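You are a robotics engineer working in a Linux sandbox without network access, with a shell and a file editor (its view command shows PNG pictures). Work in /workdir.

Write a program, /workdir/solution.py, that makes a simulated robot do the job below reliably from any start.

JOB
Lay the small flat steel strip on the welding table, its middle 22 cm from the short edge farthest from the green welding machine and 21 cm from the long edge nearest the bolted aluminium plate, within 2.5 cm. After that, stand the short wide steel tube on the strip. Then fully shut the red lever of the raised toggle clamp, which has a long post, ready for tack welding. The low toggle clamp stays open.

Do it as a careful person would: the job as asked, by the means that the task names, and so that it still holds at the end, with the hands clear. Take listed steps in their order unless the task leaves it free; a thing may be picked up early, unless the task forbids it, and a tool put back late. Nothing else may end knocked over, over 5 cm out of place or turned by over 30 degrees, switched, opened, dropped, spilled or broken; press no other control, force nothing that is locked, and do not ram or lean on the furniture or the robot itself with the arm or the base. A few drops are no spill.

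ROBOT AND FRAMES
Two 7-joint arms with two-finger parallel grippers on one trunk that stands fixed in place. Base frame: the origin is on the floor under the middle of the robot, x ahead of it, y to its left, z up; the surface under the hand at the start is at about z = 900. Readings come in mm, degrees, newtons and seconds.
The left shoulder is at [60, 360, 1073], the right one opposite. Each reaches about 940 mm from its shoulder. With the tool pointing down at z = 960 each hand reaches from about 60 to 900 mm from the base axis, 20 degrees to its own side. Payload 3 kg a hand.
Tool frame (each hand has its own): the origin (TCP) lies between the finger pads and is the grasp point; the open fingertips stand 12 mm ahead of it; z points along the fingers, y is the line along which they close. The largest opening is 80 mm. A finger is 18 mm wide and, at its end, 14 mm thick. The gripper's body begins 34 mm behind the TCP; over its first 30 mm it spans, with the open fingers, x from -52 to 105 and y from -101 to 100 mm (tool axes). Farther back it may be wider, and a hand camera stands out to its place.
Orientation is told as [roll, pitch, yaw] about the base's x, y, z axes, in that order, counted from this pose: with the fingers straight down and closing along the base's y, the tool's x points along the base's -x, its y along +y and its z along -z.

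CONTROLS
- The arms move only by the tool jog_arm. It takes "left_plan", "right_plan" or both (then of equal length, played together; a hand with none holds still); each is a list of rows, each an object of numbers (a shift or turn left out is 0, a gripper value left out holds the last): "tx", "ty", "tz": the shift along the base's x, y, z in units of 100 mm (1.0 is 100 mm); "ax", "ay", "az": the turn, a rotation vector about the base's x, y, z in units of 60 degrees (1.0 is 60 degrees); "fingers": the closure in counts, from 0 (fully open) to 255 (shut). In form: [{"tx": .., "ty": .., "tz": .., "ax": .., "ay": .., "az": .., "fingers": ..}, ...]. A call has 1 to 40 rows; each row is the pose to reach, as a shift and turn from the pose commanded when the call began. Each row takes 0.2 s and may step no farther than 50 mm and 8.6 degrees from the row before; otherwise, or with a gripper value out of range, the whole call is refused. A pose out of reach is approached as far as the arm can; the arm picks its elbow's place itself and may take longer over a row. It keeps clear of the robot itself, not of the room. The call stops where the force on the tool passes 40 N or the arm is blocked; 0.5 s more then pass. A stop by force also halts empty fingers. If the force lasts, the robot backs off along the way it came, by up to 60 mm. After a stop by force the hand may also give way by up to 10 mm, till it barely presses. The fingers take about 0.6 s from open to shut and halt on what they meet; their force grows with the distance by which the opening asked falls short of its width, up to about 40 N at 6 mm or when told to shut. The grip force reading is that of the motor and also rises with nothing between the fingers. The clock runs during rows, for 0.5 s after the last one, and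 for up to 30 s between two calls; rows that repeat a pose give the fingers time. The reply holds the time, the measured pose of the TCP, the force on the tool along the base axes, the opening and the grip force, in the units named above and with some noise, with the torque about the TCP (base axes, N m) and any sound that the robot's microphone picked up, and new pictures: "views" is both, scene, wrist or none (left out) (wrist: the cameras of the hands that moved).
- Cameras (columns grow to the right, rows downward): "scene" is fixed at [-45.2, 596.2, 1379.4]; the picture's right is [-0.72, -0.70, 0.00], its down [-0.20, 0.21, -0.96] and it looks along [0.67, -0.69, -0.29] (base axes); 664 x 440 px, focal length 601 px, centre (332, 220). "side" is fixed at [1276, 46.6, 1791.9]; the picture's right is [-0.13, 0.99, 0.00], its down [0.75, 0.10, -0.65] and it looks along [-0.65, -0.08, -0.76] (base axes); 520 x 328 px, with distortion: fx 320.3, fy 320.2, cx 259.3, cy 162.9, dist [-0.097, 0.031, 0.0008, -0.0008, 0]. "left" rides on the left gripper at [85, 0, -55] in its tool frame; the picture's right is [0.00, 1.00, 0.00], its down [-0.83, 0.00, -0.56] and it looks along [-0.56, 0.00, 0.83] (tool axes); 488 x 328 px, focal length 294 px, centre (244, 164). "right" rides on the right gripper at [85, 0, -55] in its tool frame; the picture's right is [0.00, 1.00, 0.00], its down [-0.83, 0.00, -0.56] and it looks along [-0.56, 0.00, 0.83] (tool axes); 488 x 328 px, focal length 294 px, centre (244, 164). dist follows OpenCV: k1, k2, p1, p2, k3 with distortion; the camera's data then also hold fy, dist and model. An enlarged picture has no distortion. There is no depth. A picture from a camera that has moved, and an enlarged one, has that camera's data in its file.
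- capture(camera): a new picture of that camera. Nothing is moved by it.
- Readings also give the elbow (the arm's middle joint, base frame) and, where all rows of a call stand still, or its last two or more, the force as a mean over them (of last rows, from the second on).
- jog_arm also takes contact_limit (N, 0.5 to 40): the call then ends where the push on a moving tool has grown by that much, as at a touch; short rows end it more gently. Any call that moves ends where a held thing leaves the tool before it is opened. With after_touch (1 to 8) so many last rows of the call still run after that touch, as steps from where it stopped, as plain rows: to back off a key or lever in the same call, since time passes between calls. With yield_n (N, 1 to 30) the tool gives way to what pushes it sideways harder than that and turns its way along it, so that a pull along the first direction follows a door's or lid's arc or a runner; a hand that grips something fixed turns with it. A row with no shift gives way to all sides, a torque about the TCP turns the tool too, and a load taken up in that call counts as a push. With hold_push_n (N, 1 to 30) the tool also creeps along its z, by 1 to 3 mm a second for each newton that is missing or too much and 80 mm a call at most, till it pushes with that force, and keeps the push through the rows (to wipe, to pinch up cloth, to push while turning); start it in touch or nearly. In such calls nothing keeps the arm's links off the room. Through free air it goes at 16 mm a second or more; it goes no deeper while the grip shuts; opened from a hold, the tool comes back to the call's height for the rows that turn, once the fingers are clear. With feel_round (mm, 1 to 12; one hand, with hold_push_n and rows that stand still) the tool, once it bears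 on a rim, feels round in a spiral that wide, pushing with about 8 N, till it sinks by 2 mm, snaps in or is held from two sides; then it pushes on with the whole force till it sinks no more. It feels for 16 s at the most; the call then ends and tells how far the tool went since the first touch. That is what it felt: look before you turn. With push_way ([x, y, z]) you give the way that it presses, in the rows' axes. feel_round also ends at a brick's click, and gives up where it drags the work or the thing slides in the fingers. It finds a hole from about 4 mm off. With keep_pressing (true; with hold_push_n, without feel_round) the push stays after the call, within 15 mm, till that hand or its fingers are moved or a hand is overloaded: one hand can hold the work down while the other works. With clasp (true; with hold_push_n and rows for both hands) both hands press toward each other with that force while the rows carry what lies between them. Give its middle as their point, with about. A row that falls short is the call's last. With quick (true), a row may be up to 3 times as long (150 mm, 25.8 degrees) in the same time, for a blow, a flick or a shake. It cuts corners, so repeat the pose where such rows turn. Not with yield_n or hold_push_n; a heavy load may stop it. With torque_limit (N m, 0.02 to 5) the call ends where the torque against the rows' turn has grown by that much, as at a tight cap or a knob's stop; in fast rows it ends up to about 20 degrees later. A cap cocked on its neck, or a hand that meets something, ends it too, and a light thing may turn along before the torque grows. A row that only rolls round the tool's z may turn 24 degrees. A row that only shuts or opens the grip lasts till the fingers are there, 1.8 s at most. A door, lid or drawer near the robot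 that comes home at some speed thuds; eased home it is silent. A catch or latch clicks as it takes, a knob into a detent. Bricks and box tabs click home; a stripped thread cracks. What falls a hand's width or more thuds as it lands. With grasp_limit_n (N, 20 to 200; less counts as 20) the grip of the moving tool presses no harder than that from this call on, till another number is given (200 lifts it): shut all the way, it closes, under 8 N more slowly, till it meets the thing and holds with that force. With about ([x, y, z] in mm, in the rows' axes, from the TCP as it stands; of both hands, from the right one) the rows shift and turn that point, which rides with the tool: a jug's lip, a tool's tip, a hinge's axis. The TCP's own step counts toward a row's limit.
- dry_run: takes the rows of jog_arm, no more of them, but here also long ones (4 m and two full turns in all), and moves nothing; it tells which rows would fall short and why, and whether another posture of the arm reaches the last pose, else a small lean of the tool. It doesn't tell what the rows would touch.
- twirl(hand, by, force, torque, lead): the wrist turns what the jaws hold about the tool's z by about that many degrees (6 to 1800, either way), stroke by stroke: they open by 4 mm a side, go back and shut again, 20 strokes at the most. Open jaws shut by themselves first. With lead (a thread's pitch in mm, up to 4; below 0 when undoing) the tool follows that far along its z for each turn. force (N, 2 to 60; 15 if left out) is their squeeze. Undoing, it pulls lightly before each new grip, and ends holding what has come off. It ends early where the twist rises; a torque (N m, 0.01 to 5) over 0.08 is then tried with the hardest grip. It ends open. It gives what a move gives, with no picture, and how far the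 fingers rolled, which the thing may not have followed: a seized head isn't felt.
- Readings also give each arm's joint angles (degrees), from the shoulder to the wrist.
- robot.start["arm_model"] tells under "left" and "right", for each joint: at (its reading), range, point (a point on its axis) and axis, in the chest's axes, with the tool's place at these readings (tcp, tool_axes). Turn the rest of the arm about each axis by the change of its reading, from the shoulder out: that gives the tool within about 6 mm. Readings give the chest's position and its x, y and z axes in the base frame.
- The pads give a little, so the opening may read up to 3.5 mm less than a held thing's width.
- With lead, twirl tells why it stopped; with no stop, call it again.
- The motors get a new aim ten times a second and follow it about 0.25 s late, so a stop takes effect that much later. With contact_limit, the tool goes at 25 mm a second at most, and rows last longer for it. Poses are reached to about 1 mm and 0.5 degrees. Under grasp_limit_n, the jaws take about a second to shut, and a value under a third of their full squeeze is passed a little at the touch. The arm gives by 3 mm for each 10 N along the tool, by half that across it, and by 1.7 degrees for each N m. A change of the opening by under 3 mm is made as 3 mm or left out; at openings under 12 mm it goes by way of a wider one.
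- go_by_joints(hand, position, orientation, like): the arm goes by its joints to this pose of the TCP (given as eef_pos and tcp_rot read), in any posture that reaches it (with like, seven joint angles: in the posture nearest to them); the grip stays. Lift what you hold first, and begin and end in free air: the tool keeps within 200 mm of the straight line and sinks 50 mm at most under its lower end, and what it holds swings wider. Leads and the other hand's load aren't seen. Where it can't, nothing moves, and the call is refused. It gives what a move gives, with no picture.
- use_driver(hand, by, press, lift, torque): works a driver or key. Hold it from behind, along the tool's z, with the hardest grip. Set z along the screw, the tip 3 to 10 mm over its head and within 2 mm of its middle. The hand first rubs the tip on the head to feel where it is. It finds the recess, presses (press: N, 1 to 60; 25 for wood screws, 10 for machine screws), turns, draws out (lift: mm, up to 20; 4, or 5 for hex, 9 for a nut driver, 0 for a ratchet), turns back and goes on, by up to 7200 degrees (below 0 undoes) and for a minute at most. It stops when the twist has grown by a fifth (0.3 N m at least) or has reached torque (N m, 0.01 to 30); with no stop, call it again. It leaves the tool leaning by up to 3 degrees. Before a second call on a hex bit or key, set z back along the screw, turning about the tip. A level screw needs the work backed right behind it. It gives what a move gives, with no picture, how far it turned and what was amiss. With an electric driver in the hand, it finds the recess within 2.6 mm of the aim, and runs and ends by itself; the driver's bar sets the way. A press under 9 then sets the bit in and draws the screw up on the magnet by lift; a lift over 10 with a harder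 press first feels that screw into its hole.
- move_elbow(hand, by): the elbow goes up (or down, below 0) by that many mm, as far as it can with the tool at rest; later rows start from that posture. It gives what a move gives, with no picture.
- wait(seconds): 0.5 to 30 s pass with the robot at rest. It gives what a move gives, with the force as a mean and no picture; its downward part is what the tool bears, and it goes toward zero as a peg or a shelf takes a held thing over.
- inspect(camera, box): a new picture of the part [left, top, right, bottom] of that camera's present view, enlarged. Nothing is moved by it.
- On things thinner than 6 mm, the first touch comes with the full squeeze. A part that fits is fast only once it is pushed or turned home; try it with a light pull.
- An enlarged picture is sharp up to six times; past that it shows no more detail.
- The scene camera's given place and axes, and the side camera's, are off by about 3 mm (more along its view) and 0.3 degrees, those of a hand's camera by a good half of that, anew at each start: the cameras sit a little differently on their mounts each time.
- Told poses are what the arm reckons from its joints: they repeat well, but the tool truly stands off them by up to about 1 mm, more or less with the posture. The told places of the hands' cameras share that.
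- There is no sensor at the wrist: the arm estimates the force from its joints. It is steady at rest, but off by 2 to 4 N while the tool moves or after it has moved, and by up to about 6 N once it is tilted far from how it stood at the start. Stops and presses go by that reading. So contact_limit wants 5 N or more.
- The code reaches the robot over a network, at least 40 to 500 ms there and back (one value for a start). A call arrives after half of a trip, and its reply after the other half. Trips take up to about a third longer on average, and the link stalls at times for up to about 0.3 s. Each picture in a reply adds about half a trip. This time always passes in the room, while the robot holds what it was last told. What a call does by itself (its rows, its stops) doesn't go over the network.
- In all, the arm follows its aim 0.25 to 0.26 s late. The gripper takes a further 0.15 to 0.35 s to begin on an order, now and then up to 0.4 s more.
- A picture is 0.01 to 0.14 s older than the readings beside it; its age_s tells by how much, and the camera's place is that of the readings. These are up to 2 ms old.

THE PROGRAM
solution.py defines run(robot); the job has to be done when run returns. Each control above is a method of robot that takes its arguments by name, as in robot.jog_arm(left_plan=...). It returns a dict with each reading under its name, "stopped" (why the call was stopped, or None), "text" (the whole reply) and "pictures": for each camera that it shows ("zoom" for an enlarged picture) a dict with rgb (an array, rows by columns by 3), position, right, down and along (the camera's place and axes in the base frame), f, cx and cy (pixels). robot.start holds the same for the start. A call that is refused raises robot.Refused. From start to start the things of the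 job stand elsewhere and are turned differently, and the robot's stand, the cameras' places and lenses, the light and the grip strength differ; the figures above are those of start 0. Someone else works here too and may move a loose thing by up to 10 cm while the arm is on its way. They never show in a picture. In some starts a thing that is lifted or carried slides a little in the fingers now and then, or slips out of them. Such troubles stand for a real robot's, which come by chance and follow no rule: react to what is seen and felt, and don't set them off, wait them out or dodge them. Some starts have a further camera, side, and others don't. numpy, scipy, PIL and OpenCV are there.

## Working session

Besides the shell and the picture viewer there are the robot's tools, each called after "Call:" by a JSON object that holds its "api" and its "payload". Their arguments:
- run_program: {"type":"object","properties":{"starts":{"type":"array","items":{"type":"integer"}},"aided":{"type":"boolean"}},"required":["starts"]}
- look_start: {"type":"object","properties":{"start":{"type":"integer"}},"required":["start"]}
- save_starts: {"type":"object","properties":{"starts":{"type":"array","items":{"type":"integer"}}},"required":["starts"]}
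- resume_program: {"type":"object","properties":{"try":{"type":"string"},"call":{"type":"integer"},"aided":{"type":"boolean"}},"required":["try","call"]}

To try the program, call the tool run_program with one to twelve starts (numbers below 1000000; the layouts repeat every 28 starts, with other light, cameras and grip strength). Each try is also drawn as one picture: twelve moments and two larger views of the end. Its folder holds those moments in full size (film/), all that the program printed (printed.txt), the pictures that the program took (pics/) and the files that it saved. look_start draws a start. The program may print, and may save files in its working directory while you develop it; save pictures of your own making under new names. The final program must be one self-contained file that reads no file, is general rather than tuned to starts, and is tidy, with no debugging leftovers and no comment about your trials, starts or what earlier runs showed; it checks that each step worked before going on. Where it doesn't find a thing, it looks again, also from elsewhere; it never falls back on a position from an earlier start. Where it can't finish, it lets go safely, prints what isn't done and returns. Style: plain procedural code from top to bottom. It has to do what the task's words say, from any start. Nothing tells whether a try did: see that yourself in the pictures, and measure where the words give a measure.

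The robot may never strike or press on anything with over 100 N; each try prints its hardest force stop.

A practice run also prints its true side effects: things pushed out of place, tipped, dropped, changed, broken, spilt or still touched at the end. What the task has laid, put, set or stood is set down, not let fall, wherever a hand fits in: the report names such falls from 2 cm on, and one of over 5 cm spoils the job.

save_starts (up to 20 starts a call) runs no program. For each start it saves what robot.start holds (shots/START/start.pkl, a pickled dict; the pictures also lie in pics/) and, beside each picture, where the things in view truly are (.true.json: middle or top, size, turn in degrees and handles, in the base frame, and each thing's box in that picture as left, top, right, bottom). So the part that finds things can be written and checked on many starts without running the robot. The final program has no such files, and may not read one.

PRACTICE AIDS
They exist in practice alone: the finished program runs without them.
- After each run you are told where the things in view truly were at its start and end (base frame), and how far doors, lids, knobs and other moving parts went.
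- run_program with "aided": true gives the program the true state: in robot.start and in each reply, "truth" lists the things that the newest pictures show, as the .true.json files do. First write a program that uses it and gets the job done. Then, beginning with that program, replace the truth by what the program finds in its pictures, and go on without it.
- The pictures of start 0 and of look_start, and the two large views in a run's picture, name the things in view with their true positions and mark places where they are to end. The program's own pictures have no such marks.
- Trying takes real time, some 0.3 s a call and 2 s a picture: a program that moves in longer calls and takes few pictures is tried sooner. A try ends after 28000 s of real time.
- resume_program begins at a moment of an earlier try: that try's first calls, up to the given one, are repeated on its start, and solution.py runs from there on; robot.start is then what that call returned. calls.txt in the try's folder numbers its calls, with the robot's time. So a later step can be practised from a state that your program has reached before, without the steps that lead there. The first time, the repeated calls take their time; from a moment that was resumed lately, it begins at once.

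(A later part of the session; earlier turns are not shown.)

```bash
cd /workdir; ls; ls parts dev runs; cat dev/build.sh dev/lg.sh dev/hook.py; wc -l parts/*
```

```text
__pycache__
dev
parts
pics
runs
shots
solution.py
start0
view
dev:
base.py
build.sh
common.py
e1.py
e2.py
e3.py
e4.py
e5.py
e6.py
geo.py
hook.py
ikt.py
kin.py
lg.sh
ov.py
prep.py
t1.py
t10.py
t11.py
t12.py
t13.py
t2.py
t3.py
t4.py
t5.py
t6.py
t7.py
t8.py
t9.py
tt.py
v1.py
v2.py
v3.py

parts:
p1_head.py
p2_see.py
p3_things.py
p4_plan.py
p5_act.py
p6_job.py

runs:
003_start0
004_start0
005_start1
006_start4
007_start4
008_start35
008_start43
008_start49
009_start15
009_start17
009_start18
009_start21
009_start24
009_start25
009_start4
009_start5
009_start7
009_start9
010_start0
011_start0
012_start13
012_start28
013_start1
013_start2
013_start3
013_start4
013_start5
013_start6
014_start10
014_start14
014_start17
014_start18
014_start21
014_start24
#!/bin/sh
cd /workdir
if [ "$1" = final ]; then cat parts/p*.py > solution.py; else cat parts/p*.py dev/hook.py > solution.py; fi
python -m py_compile solution.py && wc -l solution.py
#!/bin/sh
# brief log: leaves out the routine lines
for d in "$@"; do echo "== $d"; grep -v -E 'survey|n=12|touch 6 stopped in row [0-9]+ \(right hand\): the force|touch 9 stopped|carry True|lever_stands False|push_lever True|grasp True|spot .* n=1 \[' $d/log.txt | cut -c1-210; done


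# ======== development logging
import pickle as _pk, time as _tm, warnings as _w
_w.simplefilter('ignore')
np.set_printoptions(linewidth=200, suppress=True, precision=1)
_J = {}; _F = open('log.txt', 'w')
def _t():
    return '[%.0f]' % _J['job']['reply']['time'] if 'job' in _J else ''
def _wrap(name, tell):
    f = globals()[name]
    def g(*a, **k):
        if a and isinstance(a[0], dict) and 'robot' in a[0]: _J['job'] = a[0]
        r = f(*a, **k)
        s = tell(r, *a, **k)
        if s: print(_t(), name, s, file=_F, flush=True)
        return r
    globals()[name] = g
def _mv(r, job, hand, ways, step=40., touch=None, smooth=False):
    e = pose_of(job, hand) - ways[-1]
    if not r or np.abs(e).max() > 2.5:
        return f"{hand} to {np.array(ways[-1])} err {e} F {job['reply'][hand+'_ft_force']} gap {opening(job,hand)} touch {touch} {(job['reply']['stopped'] or '')[:60]}"
_wrap('move', _mv)
_wrap('spot', lambda r, job, kind, pics, near: f"{kind} n={len(pics)} " + (f"{r['at']} yaw {r['yaw']:.1f} score {r['score']:.2f}" if r else 'None'))
_pl = lambda p: f"{p['hand']} rest={p['goal']['rest']} cost {p['cost']:.0f} clr {p['clears'].round()} short {p['short']:.1f} {p['values'][:11].round()}"
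_wrap('choose_transfer', lambda r, *a: _pl(r))
_wrap('plan_travel', lambda r, *a: f"clr {r['clears'].round()} short {r['short']:.1f}" if r['clears'].min() < 20 or r['short'] > 1 else '')
_wrap('grasp', lambda r, job, kind, plan: f"{r} gap {opening(job, plan['hand'])} at {pose_of(job, plan['hand'])} clr {plan['clears'].round()}")
_wrap('carry', lambda r, job, plan: f"{r} gap {opening(job, plan['hand'])} at {pose_of(job, plan['hand'])}")
_wrap('push_lever', lambda r, job: str(r))
_wrap('lever_stands', lambda r, *a: str(r))
_wrap('survey', lambda r, job: f"corner {job['table']['corner']} goal {strip_goal(job)} clamps {[(c['pivot'], round(float(c['yaw']),1), round(float(c['lever']),1), round(float(c['misfit']),2)) for c in job['clamps']]}".replace('array', ''))
_PICS = []
_wrap('snap', lambda r, job, hand: _PICS.append(dict(r, pose=pose_of(job, hand), q=joints(job, hand), time=job['reply']['time'])))
_run = run
def run(robot):
    t0 = _tm.process_time()
    try:
        _run(robot)
    finally:
        job = _J['job']
        _pk.dump(dict(pics=_PICS, job={k: v for k, v in job.items() if k not in ('robot', 'field', 'reply')}), open('log.pkl', 'wb'))
        print('cpu %.0f' % (_tm.process_time() - t0), _t())
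   30 parts/p1_head.py
  128 parts/p2_see.py
  238 parts/p3_things.py
  253 parts/p4_plan.py
  204 parts/p5_act.py
  184 parts/p6_job.py
 1037 total
```

```bash
cd /workdir; cat parts/p1_head.py parts/p2_see.py parts/p3_things.py
```

```text
"""Lay the steel strip on the welding table, stand the tube on it and shut the raised clamp.

Lengths are in mm and angles in degrees, in the base frame. A hand's pose is (x, y, z, yaw, pitch):
the jaws always close along a level line, and a positive pitch points the fingers toward the yaw.
"""
import cv2
import numpy as np
from scipy import ndimage, optimize
from scipy.spatial.transform import Rotation

GOAL_FROM_LONG_EDGE = 210.0
GOAL_FROM_SHORT_EDGE = 220.0
HOLE_PITCH = 50.8
STRIP_LENGTH, STRIP_WIDTH, STRIP_HEIGHT = 120.0, 50.0, 6.0
TUBE_RADIUS, TUBE_BORE, TUBE_HEIGHT = 19.0, 16.0, 30.0
FINGERS_DOWN = np.diag([-1.0, 1.0, -1.0])
UP = np.array([0.0, 0.0, 1.0])


def heading(yaw):
    return np.stack(np.broadcast_arrays(np.cos(np.radians(yaw)), np.sin(np.radians(yaw)), 0.0), -1)


def bearing(vector):
    return np.degrees(np.arctan2(vector[..., 1], vector[..., 0]))


def wrap(angle, period=360.0):
    return (angle + period / 2) % period - period / 2


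# ---------------------------------------------------------------- pictures

def project(picture, points):
    """Pixel columns and rows of points, and whether the picture shows them past the fingers."""
    axes = np.array([picture['right'], picture['down'], picture['along']], np.float32)
    local = (np.asarray(points, np.float32) - np.float32(picture['position'])) @ axes.T
    depth = np.maximum(local[..., 2], 1.0)
    column = np.float32(picture['cx'] - 0.5) + np.float32(picture['f']) * local[..., 0] / depth
    row = np.float32(picture['cy'] - 0.5) + np.float32(picture['f']) * local[..., 1] / depth
    height, width = picture['rgb'].shape[:2]
    shown = (depth > 30) & (column > 1) & (column < width - 2) & (row > 1) & (row < height - 2)
    return column, row, shown & ~behind_fingers(picture, column, row)


def behind_fingers(picture, column, row):
    across, down = (column - picture['cx']) / picture['f'], (row - picture['cy']) / picture['f']
    return (down > 0.25) & (np.abs(across) > picture['gap'] / 230 - 0.02)


def sample(picture, image, points):
    """The values of an image of this picture at a grid of points, NaN where it doesn't show them."""
    column, row, shown = project(picture, points)
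    values = cv2.remap(np.float32(image), column, row, cv2.INTER_LINEAR)
    values[~shown] = np.nan
    return values


def fuse(pictures, images, grid, share, least=2):
    """Per grid point, the value that this share of the pictures showing it stay under."""
    values = np.sort([sample(picture, image, grid) for picture, image in zip(pictures, images)], axis=0)
    count = np.isfinite(values).sum(0)
    fused = np.take_along_axis(values, (np.maximum(count - 1, 0) * share).astype(int)[None], 0)[0]
    return np.where(count >= least, fused, np.nan)


def plane(origin, yaw, along, across):
    return origin + along[:, None, None] * heading(yaw) + across[None, :, None] * heading(yaw + 90)


def brightness(picture):
    return np.log(cv2.GaussianBlur(np.float32(picture['rgb']).mean(2), (0, 0), 0.7) + 8)


def disc(radius):
    return cv2.getStructuringElement(cv2.MORPH_ELLIPSE, (2 * radius + 1,) * 2)


# ---------------------------------------------------------------- the table

def hole_rays(picture, height):
    """Directions, in the camera's axes, to the small dark spots on the plane at this height."""
    origin = np.array([*picture['position'][:2], height])
    span = np.arange(-560.0, 560.0, 2.0)
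    grid = plane(origin, 0.0, span, span)
    light = sample(picture, brightness(picture), grid)
    shown = cv2.erode(np.uint8(np.isfinite(light)), disc(5)) > 0
    light = np.nan_to_num(light)
    dip = cv2.GaussianBlur(cv2.morphologyEx(light, cv2.MORPH_BLACKHAT, disc(6)), (0, 0), 1.0)
    labels, count = ndimage.label((dip > 0.25) & shown)
    index = np.arange(1, count + 1)
    areas = ndimage.sum_labels(shown, labels, index)
    extents = np.array([max(r.stop - r.start, c.stop - c.start) for r, c in ndimage.find_objects(labels)])
    index = index[(areas >= 5) & (extents <= 12)]
    centres = np.array(ndimage.center_of_mass(dip, labels, index)).reshape(-1, 2)
    rays = origin + np.c_[span[0] + 2 * centres, np.zeros(len(centres))] - picture['position']
    return rays @ np.array([picture['right'], picture['down'], picture['along']]).T


def remount(picture, errors):
    """The picture with its camera turned (degrees) and shifted by the errors of that hand's mount."""
    error = errors[picture['hand']]
    axes = np.array([picture['right'], picture['down'], picture['along']])
    right, down, along = Rotation.from_rotvec(error[:3], degrees=True).as_matrix().T @ axes
    return dict(picture, position=picture['position'] + error[3:] @ axes, right=right, down=down, along=along)


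def find_table(pictures, height):
    """The near left corner of the table top, its yaw and the errors of the cameras' mounts.

    All come from the grid of holes, which ends half a pitch from the edges. The robot stands at
    the long edge with the plate and has the welding machine on its right.
    """
    rays = [hole_rays(picture, height) for picture in pictures]
    if sum(map(len, rays)) < 30:
        return None

    def in_pitches(yaw, z, errors=None):
        points = []
        for picture, ray in zip(pictures, rays):
            true = remount(picture, errors) if errors else picture
            ray = ray @ np.array([true['right'], true['down'], true['along']])
            points.append(true['position'] + ray * (z - true['position'][2]) / ray[:, 2:])
        return np.vstack(points) @ np.array([heading(yaw), heading(yaw + 90)]).T / HOLE_PITCH

    def phases(yaw, z):
        return np.exp(2j * np.pi * in_pitches(yaw, z)).mean(0)

    def misfit(v):
        off_grid = wrap(in_pitches(v[0], v[1], {'left': v[4:10], 'right': v[10:]}) - v[2:4], 1.0) * HOLE_PITCH
        return np.r_[off_grid.ravel(), v[4:] / np.tile([0.15, 0.15, 0.15, 1.5, 1.5, 1.5], 2)]

    trials = [(yaw, z) for yaw in np.arange(-40, 40.1, 1.0) for z in height + np.arange(-48, 49, 4.0)]
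    yaw, z = max(trials, key=lambda trial: np.abs(phases(*trial)).sum())
    guess = np.r_[yaw, z, np.angle(phases(yaw, z)) / (2 * np.pi), np.zeros(12)]
    for scale in (3.0, 1.0):
        guess = optimize.least_squares(misfit, guess, loss='cauchy', f_scale=scale, x_scale='jac').x
    yaw, z, shift, errors = guess[0], guess[1], guess[2:4], {'left': guess[4:10], 'right': guess[10:]}

    spots = in_pitches(yaw, z, errors) - shift
    on_grid = np.hypot(*wrap(spots, 1.0).T) * HOLE_PITCH < 3.5
    owner = np.repeat(np.arange(len(rays)), [len(ray) for ray in rays])
    steps = np.arange(-30, 31)
    grid = plane(z * UP, yaw, (steps + shift[0]) * HOLE_PITCH, (steps + shift[1]) * HOLE_PITCH)
    seen, hits = np.zeros((2, *grid.shape[:2]))
    for k, picture in enumerate(pictures):
        shown = project(picture, grid)[2] & (np.linalg.norm(grid - picture['position'], axis=-1) < 650)
        found = np.zeros_like(shown)
        found[tuple(np.clip(np.round(spots[on_grid & (owner == k)]).astype(int) + 30, 0, 60).T)] = True
        seen += shown
        hits += shown & found
    gain = (hits - 0.25 * seen)[::-1].cumsum(0)[::-1].cumsum(1)
    i, j = np.unravel_index(gain.argmax(), gain.shape)
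    if min(seen[i - 1, :j + 1].sum(), seen[i:, j + 1:j + 2].sum(), hits[i, :j + 1].sum(), hits[i:, j].sum()) < 3:
        return None
    corner = grid[i, j] + HOLE_PITCH / 2 * (heading(yaw + 90) - heading(yaw))
    return {'corner': corner, 'yaw': yaw, 'z': z, 'errors': errors}


def table_grid(table, step, margin=0.0):
    """Points over the part of the table top that the hands work on."""
    along, across = np.arange(-margin, 720.0, step), np.arange(-720.0, margin, step)
    return plane(table['corner'], table['yaw'], along, across)


def patch(table, near, step):
    """Points round a place on the table, or over all of it where no place is given."""
    if near is None:
        return table_grid(table, step)
    span = np.arange(-190.0, 190.0, step)
    return plane(np.array([*near[:2], table['z']]), table['yaw'], span, span)


def from_edges(table, points):
    """Distances from the table's near long edge and from its left short edge."""
    offset = points - table['corner']
    return offset @ heading(table['yaw']), offset @ heading(table['yaw'] - 90)


def lattice(*axes):
    return np.stack(np.meshgrid(*axes, indexing='ij'), -1).reshape(-1, len(axes)).astype(float)


def mean_at(pictures, images, points):
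    values = np.array([sample(picture, image, points[None]) for picture, image in zip(pictures, images)])
    return np.nanmean(values) if np.isfinite(values).any() else np.nan


def settle(cost, guess, spreads):
    for spread in spreads:
        simplex = guess + np.vstack([np.zeros(len(guess)), spread * np.eye(len(guess))])
        options = {'initial_simplex': simplex, 'xatol': 0.1, 'maxfev': 500}
        guess = optimize.minimize(cost, guess, method='Nelder-Mead', options=options).x
    return guess


# ---------------------------------------------------------------- the clamps
# A clamp's frame lies at the pivot of its arm. Its parts are told as (backward, up, sideways).

def in_clamp(clamp, parts):
    parts = np.asarray(parts, float)
    axes = np.array([heading(clamp['yaw']), UP, heading(clamp['yaw'] + 90)])
    return clamp['pivot'] + parts @ axes[:parts.shape[-1]]


def redness(picture):
    rgb = cv2.GaussianBlur(np.float32(picture['rgb']), (0, 0), 0.7)
    return np.float32((rgb[..., 0] - rgb[..., 1]) / (rgb[..., 0] + 15) > 0.32)


def fit_clamp(pictures, clamp):
    """Lay the outline of a clamp's red handle and open red lever over the pictures."""
    pictures = [p for p in pictures if (p['position'] - clamp['pivot']) @ heading(clamp['yaw']) > -130]
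    beside_red = [cv2.distanceTransform(np.uint8(1 - redness(p)), cv2.DIST_L2, 5) for p in pictures]
    beside_red = [cv2.GaussianBlur(np.minimum(image, 5), (0, 0), 1.0) for image in beside_red]
    handle = lattice(np.linspace(35, 127, 8), (1, 20), (-7, 7))
    lever = lattice((-5, 7), np.linspace(102, 178, 8), (-7, 7))
    lever[:, 0] += (lever[:, 1] - 140) * 0.05

    def cost(v):
        outline = in_clamp({'pivot': v[:3], 'yaw': v[3]}, np.vstack([handle, lever + [v[4], 0, 0]]))
        return np.nan_to_num(mean_at(pictures, beside_red, outline), nan=5.0)

    best = settle(cost, np.array([*clamp['pivot'], clamp['yaw'], 16.0]), (6.0, 2.0))
    return {'pivot': best[:3], 'yaw': best[3], 'lever': best[4], 'misfit': cost(best)}


def find_clamps(pictures, table):
    """The open clamps, the raised one first: each is an upright red lever above a level red handle."""
    red = [redness(picture) for picture in pictures]
    grid = table_grid(table, 5.0, 150.0)
    heights = np.arange(10.0, 300.0, 5.0)
    labels, _ = ndimage.label([fuse(pictures, red, grid + z * UP, 0.3, 3) > 0.5 for z in heights])
    blobs = []
    for label in np.flatnonzero(np.bincount(labels.ravel())[1:] > 50) + 1:
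        layer, i, j = np.nonzero(labels == label)
        blobs.append((grid[i, j] + heights[layer, None] * UP).mean(0))
    fits = []
    for lever in blobs:
        for handle in blobs:
            if abs(lever[2] - handle[2] - 128) < 35 and abs(np.hypot(*(handle - lever)[:2]) - 72) < 25:
                yaw = bearing(handle - lever)
                fits.append(fit_clamp(pictures, {'pivot': lever - 16 * heading(yaw) - 136 * UP, 'yaw': yaw}))
    clamps = []
    for fit in sorted(fits, key=lambda c: c['misfit']):
        if fit['misfit'] < 1.3 and all(np.hypot(*(fit['pivot'] - c['pivot'])[:2]) > 40 for c in clamps):
            clamps.append(fit)
    return sorted(clamps, key=lambda c: -c['pivot'][2])


def clamp_rods(clamp, with_lever=True):
    """The clamp as rods (from, to, radius). Its lever rides on the arm, and so tells how far that is open."""
    c, s = np.cos((clamp['lever'] - 20.7) / 37), np.sin((clamp['lever'] - 20.7) / 37)
    arm = np.array([(0, 0), (-12, 48), (-120, 127), (-139, 100), (-148, 100), (-134, 94)]) @ [[c, -s], [s, c]]
    parts = [(arm[0], arm[1], 10), (arm[1], arm[2], 7), (arm[2], arm[3], 7), (arm[4], arm[5], 10),
             ((30, 10), (120, 10), 13), ((-8, -15), (8, -15), 20), ((0, 0), (0, -80), 10)]
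    if with_lever:
        parts.append(((clamp['lever'] - 12, 30), (clamp['lever'] + 2, 170), 12))
    return [(in_clamp(clamp, a), in_clamp(clamp, b), radius) for a, b, radius in parts]


# ---------------------------------------------------------------- the strip and the tube

def blueness(picture, table):
    """How much bluer than the table each pixel is; NaN in glare and in the dark."""
    rgb = cv2.GaussianBlur(np.float32(picture['rgb']), (0, 0), 1.0)
    tint = np.log((rgb[..., 2] + 5) / (rgb[..., 0] + 5))
    tint[(rgb.max(2) > 245) | (rgb.max(2) < 35)] = np.nan
    on_table = sample(picture, tint, table_grid(table, 4.0))
    return tint - (np.nanpercentile(on_table, 35) if np.isfinite(on_table).any() else np.nan)


def find_strip(pictures, table, near=None):
    """The strip's middle and the yaw of its length: a bluish rectangle of its size, or None."""
    blue = [np.clip(blueness(picture, table), 0.0, 0.2) / 0.2 for picture in pictures]
    grid = patch(table, near, 3.0) + STRIP_HEIGHT * UP
    fused = fuse(pictures, blue, grid, 0.6, 1)
    known = np.float32(np.isfinite(fused) & (np.minimum(*from_edges(table, grid)) > 0))
    fused = np.float32(np.nan_to_num(fused) * known)
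    span = np.arange(-84.0, 85.0, 3.0)
    offsets = plane(np.zeros(3), table['yaw'], span, span)

    def beyond(offsets, yaw):
        return np.maximum(np.abs(offsets @ heading(yaw)) - STRIP_LENGTH / 2,
                          np.abs(offsets @ heading(yaw + 90)) - STRIP_WIDTH / 2)

    def mean_under(kernel, least):
        kernel = np.float32(kernel)
        count = cv2.filter2D(known, -1, kernel, borderType=cv2.BORDER_CONSTANT)
        total = cv2.filter2D(fused, -1, kernel, borderType=cv2.BORDER_CONSTANT)
        return np.where(count > least * kernel.sum(), total / np.maximum(count, 1), np.nan)

    found = []
    for yaw in np.arange(0.0, 180.0, 5.0):
        out = beyond(offsets, yaw)
        contrast = np.nan_to_num(mean_under(out < 0, 0.6) - mean_under((out > 2) & (out < 14), 0.5))
        found.append((contrast.max(), yaw, grid[np.unravel_index(contrast.argmax(), contrast.shape)]))
    contrast, yaw, middle = max(found, key=lambda f: f[0])
    if contrast < 0.45:
        return None
    local = np.c_[lattice(np.arange(-69.0, 70, 2), np.arange(-33.0, 34, 2)), np.zeros(70 * 34)]
    inner, outer = (local[np.abs(beyond(local, 0.0) - at) < 3] for at in (-3, 3))

    def edge_cost(v):
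        axes = np.array([heading(v[2]), heading(v[2] + 90), UP])
        at = np.array([v[0], v[1], middle[2]])
        return np.nan_to_num(mean_at(pictures, blue, at + outer @ axes) - mean_at(pictures, blue, at + inner @ axes))

    x, y, yaw = settle(edge_cost, np.array([middle[0], middle[1], yaw]), (2.5,))
    return {'at': np.array([x, y, table['z']]), 'yaw': yaw, 'score': contrast}


def ring_evidence(picture, light, grid, radii):
    """Per grid point (1 mm apart), how well the edges round it run along circles of these radii."""
    flat = sample(picture, light, grid)
    shown = np.float32(cv2.erode(np.uint8(np.isfinite(flat)), disc(4)))
    flat = cv2.GaussianBlur(np.nan_to_num(flat), (0, 0), 0.8)
    gi, gj = np.gradient(flat)
    weight = shown / (gi ** 2 + gj ** 2 + 0.025 ** 2)
    i, j = np.mgrid[-23:24, -23:24] + 1e-6
    radius = np.hypot(i, j)
    ring = sum(np.exp(-0.5 * ((radius - r) / 0.8) ** 2) for r in radii)
    ring /= ring.sum()
    along = cv2.filter2D((gi ** 2 - gj ** 2) * weight, -1, np.float32(ring * (i ** 2 - j ** 2) / radius ** 2))
    along += cv2.filter2D(2 * gi * gj * weight, -1, np.float32(ring * 2 * i * j / radius ** 2))
    return along, cv2.filter2D(shown, -1, np.float32(ring))


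def find_tube(pictures, table, near=None, lift=0.0):
    """The foot of the upright tube, from the circles of its rim and its foot, or None."""
    grid = patch(table, near, 1.0) + lift * UP
    total, views = 0.0, 0
    for picture in pictures:
        light = brightness(picture)
        rim, shown = ring_evidence(picture, light, grid + TUBE_HEIGHT * UP, (TUBE_RADIUS, TUBE_BORE))
        foot, _ = ring_evidence(picture, light, grid, (TUBE_RADIUS,))
        total, views = total + (rim + 0.5 * foot) * (shown > 0.8), views + (shown > 0.8)
    score = total / (views + (0.2 if len(pictures) == 1 else 0.8))
    score[np.minimum(*from_edges(table, grid)) < 5] = 0.0
    best = np.unravel_index(score.argmax(), score.shape)
    return {'at': grid[best], 'yaw': 0.0, 'score': score[best]} if score[best] > 0.5 else None


# ---------------------------------------------------------------- what stands in the way

def opened(mask, radius):
    return cv2.morphologyEx(np.uint8(mask), cv2.MORPH_OPEN, disc(radius)) > 0


def filled_blobs(mask, least):
    """The convex outlines, filled, of those connected parts of a mask that have so many cells."""
    contours, _ = cv2.findContours(np.uint8(mask), cv2.RETR_EXTERNAL, cv2.CHAIN_APPROX_SIMPLE)
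    filled = np.zeros(mask.shape, np.uint8)
    for contour in contours:
        if cv2.contourArea(contour) >= least:
            cv2.fillConvexPoly(filled, cv2.convexHull(contour), 1)
    return filled > 0


def clutter_heights(pictures, table, grid, tube):
    """The height of what lies at each point of a 4 mm grid, leaving out the strip and the tube."""
    slim, dark, glare = [], [], []
    for picture in pictures:
        scale = picture['f'] / (picture['position'][2] - table['z'])
        light = brightness(picture)
        usual = np.nanpercentile(sample(picture, light, table_grid(table, 8.0)), 35)
        rgb = cv2.GaussianBlur(np.float32(picture['rgb']), (0, 0), 1.0)
        coloured = np.float32(np.ptp(rgb, axis=2) / (rgb.max(2) + 15) > 0.4)
        dark.append(np.maximum(usual - cv2.morphologyEx(light, cv2.MORPH_OPEN, disc(int(7 * scale))), coloured))
        narrow = cv2.morphologyEx(light, cv2.MORPH_BLACKHAT, disc(int(20 * scale)))
        slim.append(np.maximum(narrow, dark[-1] - 0.2))
        glare.append(np.float32(rgb.max(2) > 215))
    used = np.minimum(*from_edges(table, grid)) > 4
    used &= np.linalg.norm(grid - tube['at'], axis=-1) > TUBE_RADIUS + 8

    heights = np.arange(8.0, 48.0, 4.0)
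    leads = np.array([(fuse(pictures, slim, grid + z * UP, 0.2) > 0.3) & used for z in heights])
    leads = ndimage.binary_opening(leads, np.ones((2, 2, 2)))
    labels, _ = ndimage.label(leads, np.ones((3, 3, 3)))
    leads &= np.bincount(labels.ravel())[labels] >= 100
    top = ndimage.grey_closing((leads * heights[:, None, None]).max(0), 3)

    boxes = (fuse(pictures, dark, grid + 50 * UP, 0.25) > 0.15) & used
    boxes = ndimage.binary_fill_holes(cv2.morphologyEx(np.uint8(boxes), cv2.MORPH_CLOSE, disc(3)))
    boxes = filled_blobs(ndimage.binary_opening(boxes, np.ones((9, 9))), 400)
    top = np.maximum(top, 70 * boxes + 12 * ndimage.binary_erosion(boxes, iterations=2))

    apart = used & ~ndimage.binary_dilation(boxes, iterations=8)
    cones = opened((fuse(pictures, dark, grid + 6 * UP, 0.4, 3) > 0.4) & apart, 4)
    top = np.maximum(top, np.minimum(10 * ndimage.distance_transform_edt(ndimage.binary_dilation(cones)), 56))

    blue = fuse(pictures, [blueness(picture, table) for picture in pictures], grid + 12 * UP, 0.5, 1) > 0.08
    white = fuse(pictures, glare, grid + 12 * UP, 0.25, 1) > 0.5
    plate = filled_blobs(opened((blue | white) & apart, 9), 1500)
    return np.maximum(top, 12 * ndimage.binary_dilation(plate) + 12 * ndimage.binary_erosion(plate, iterations=3))
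```

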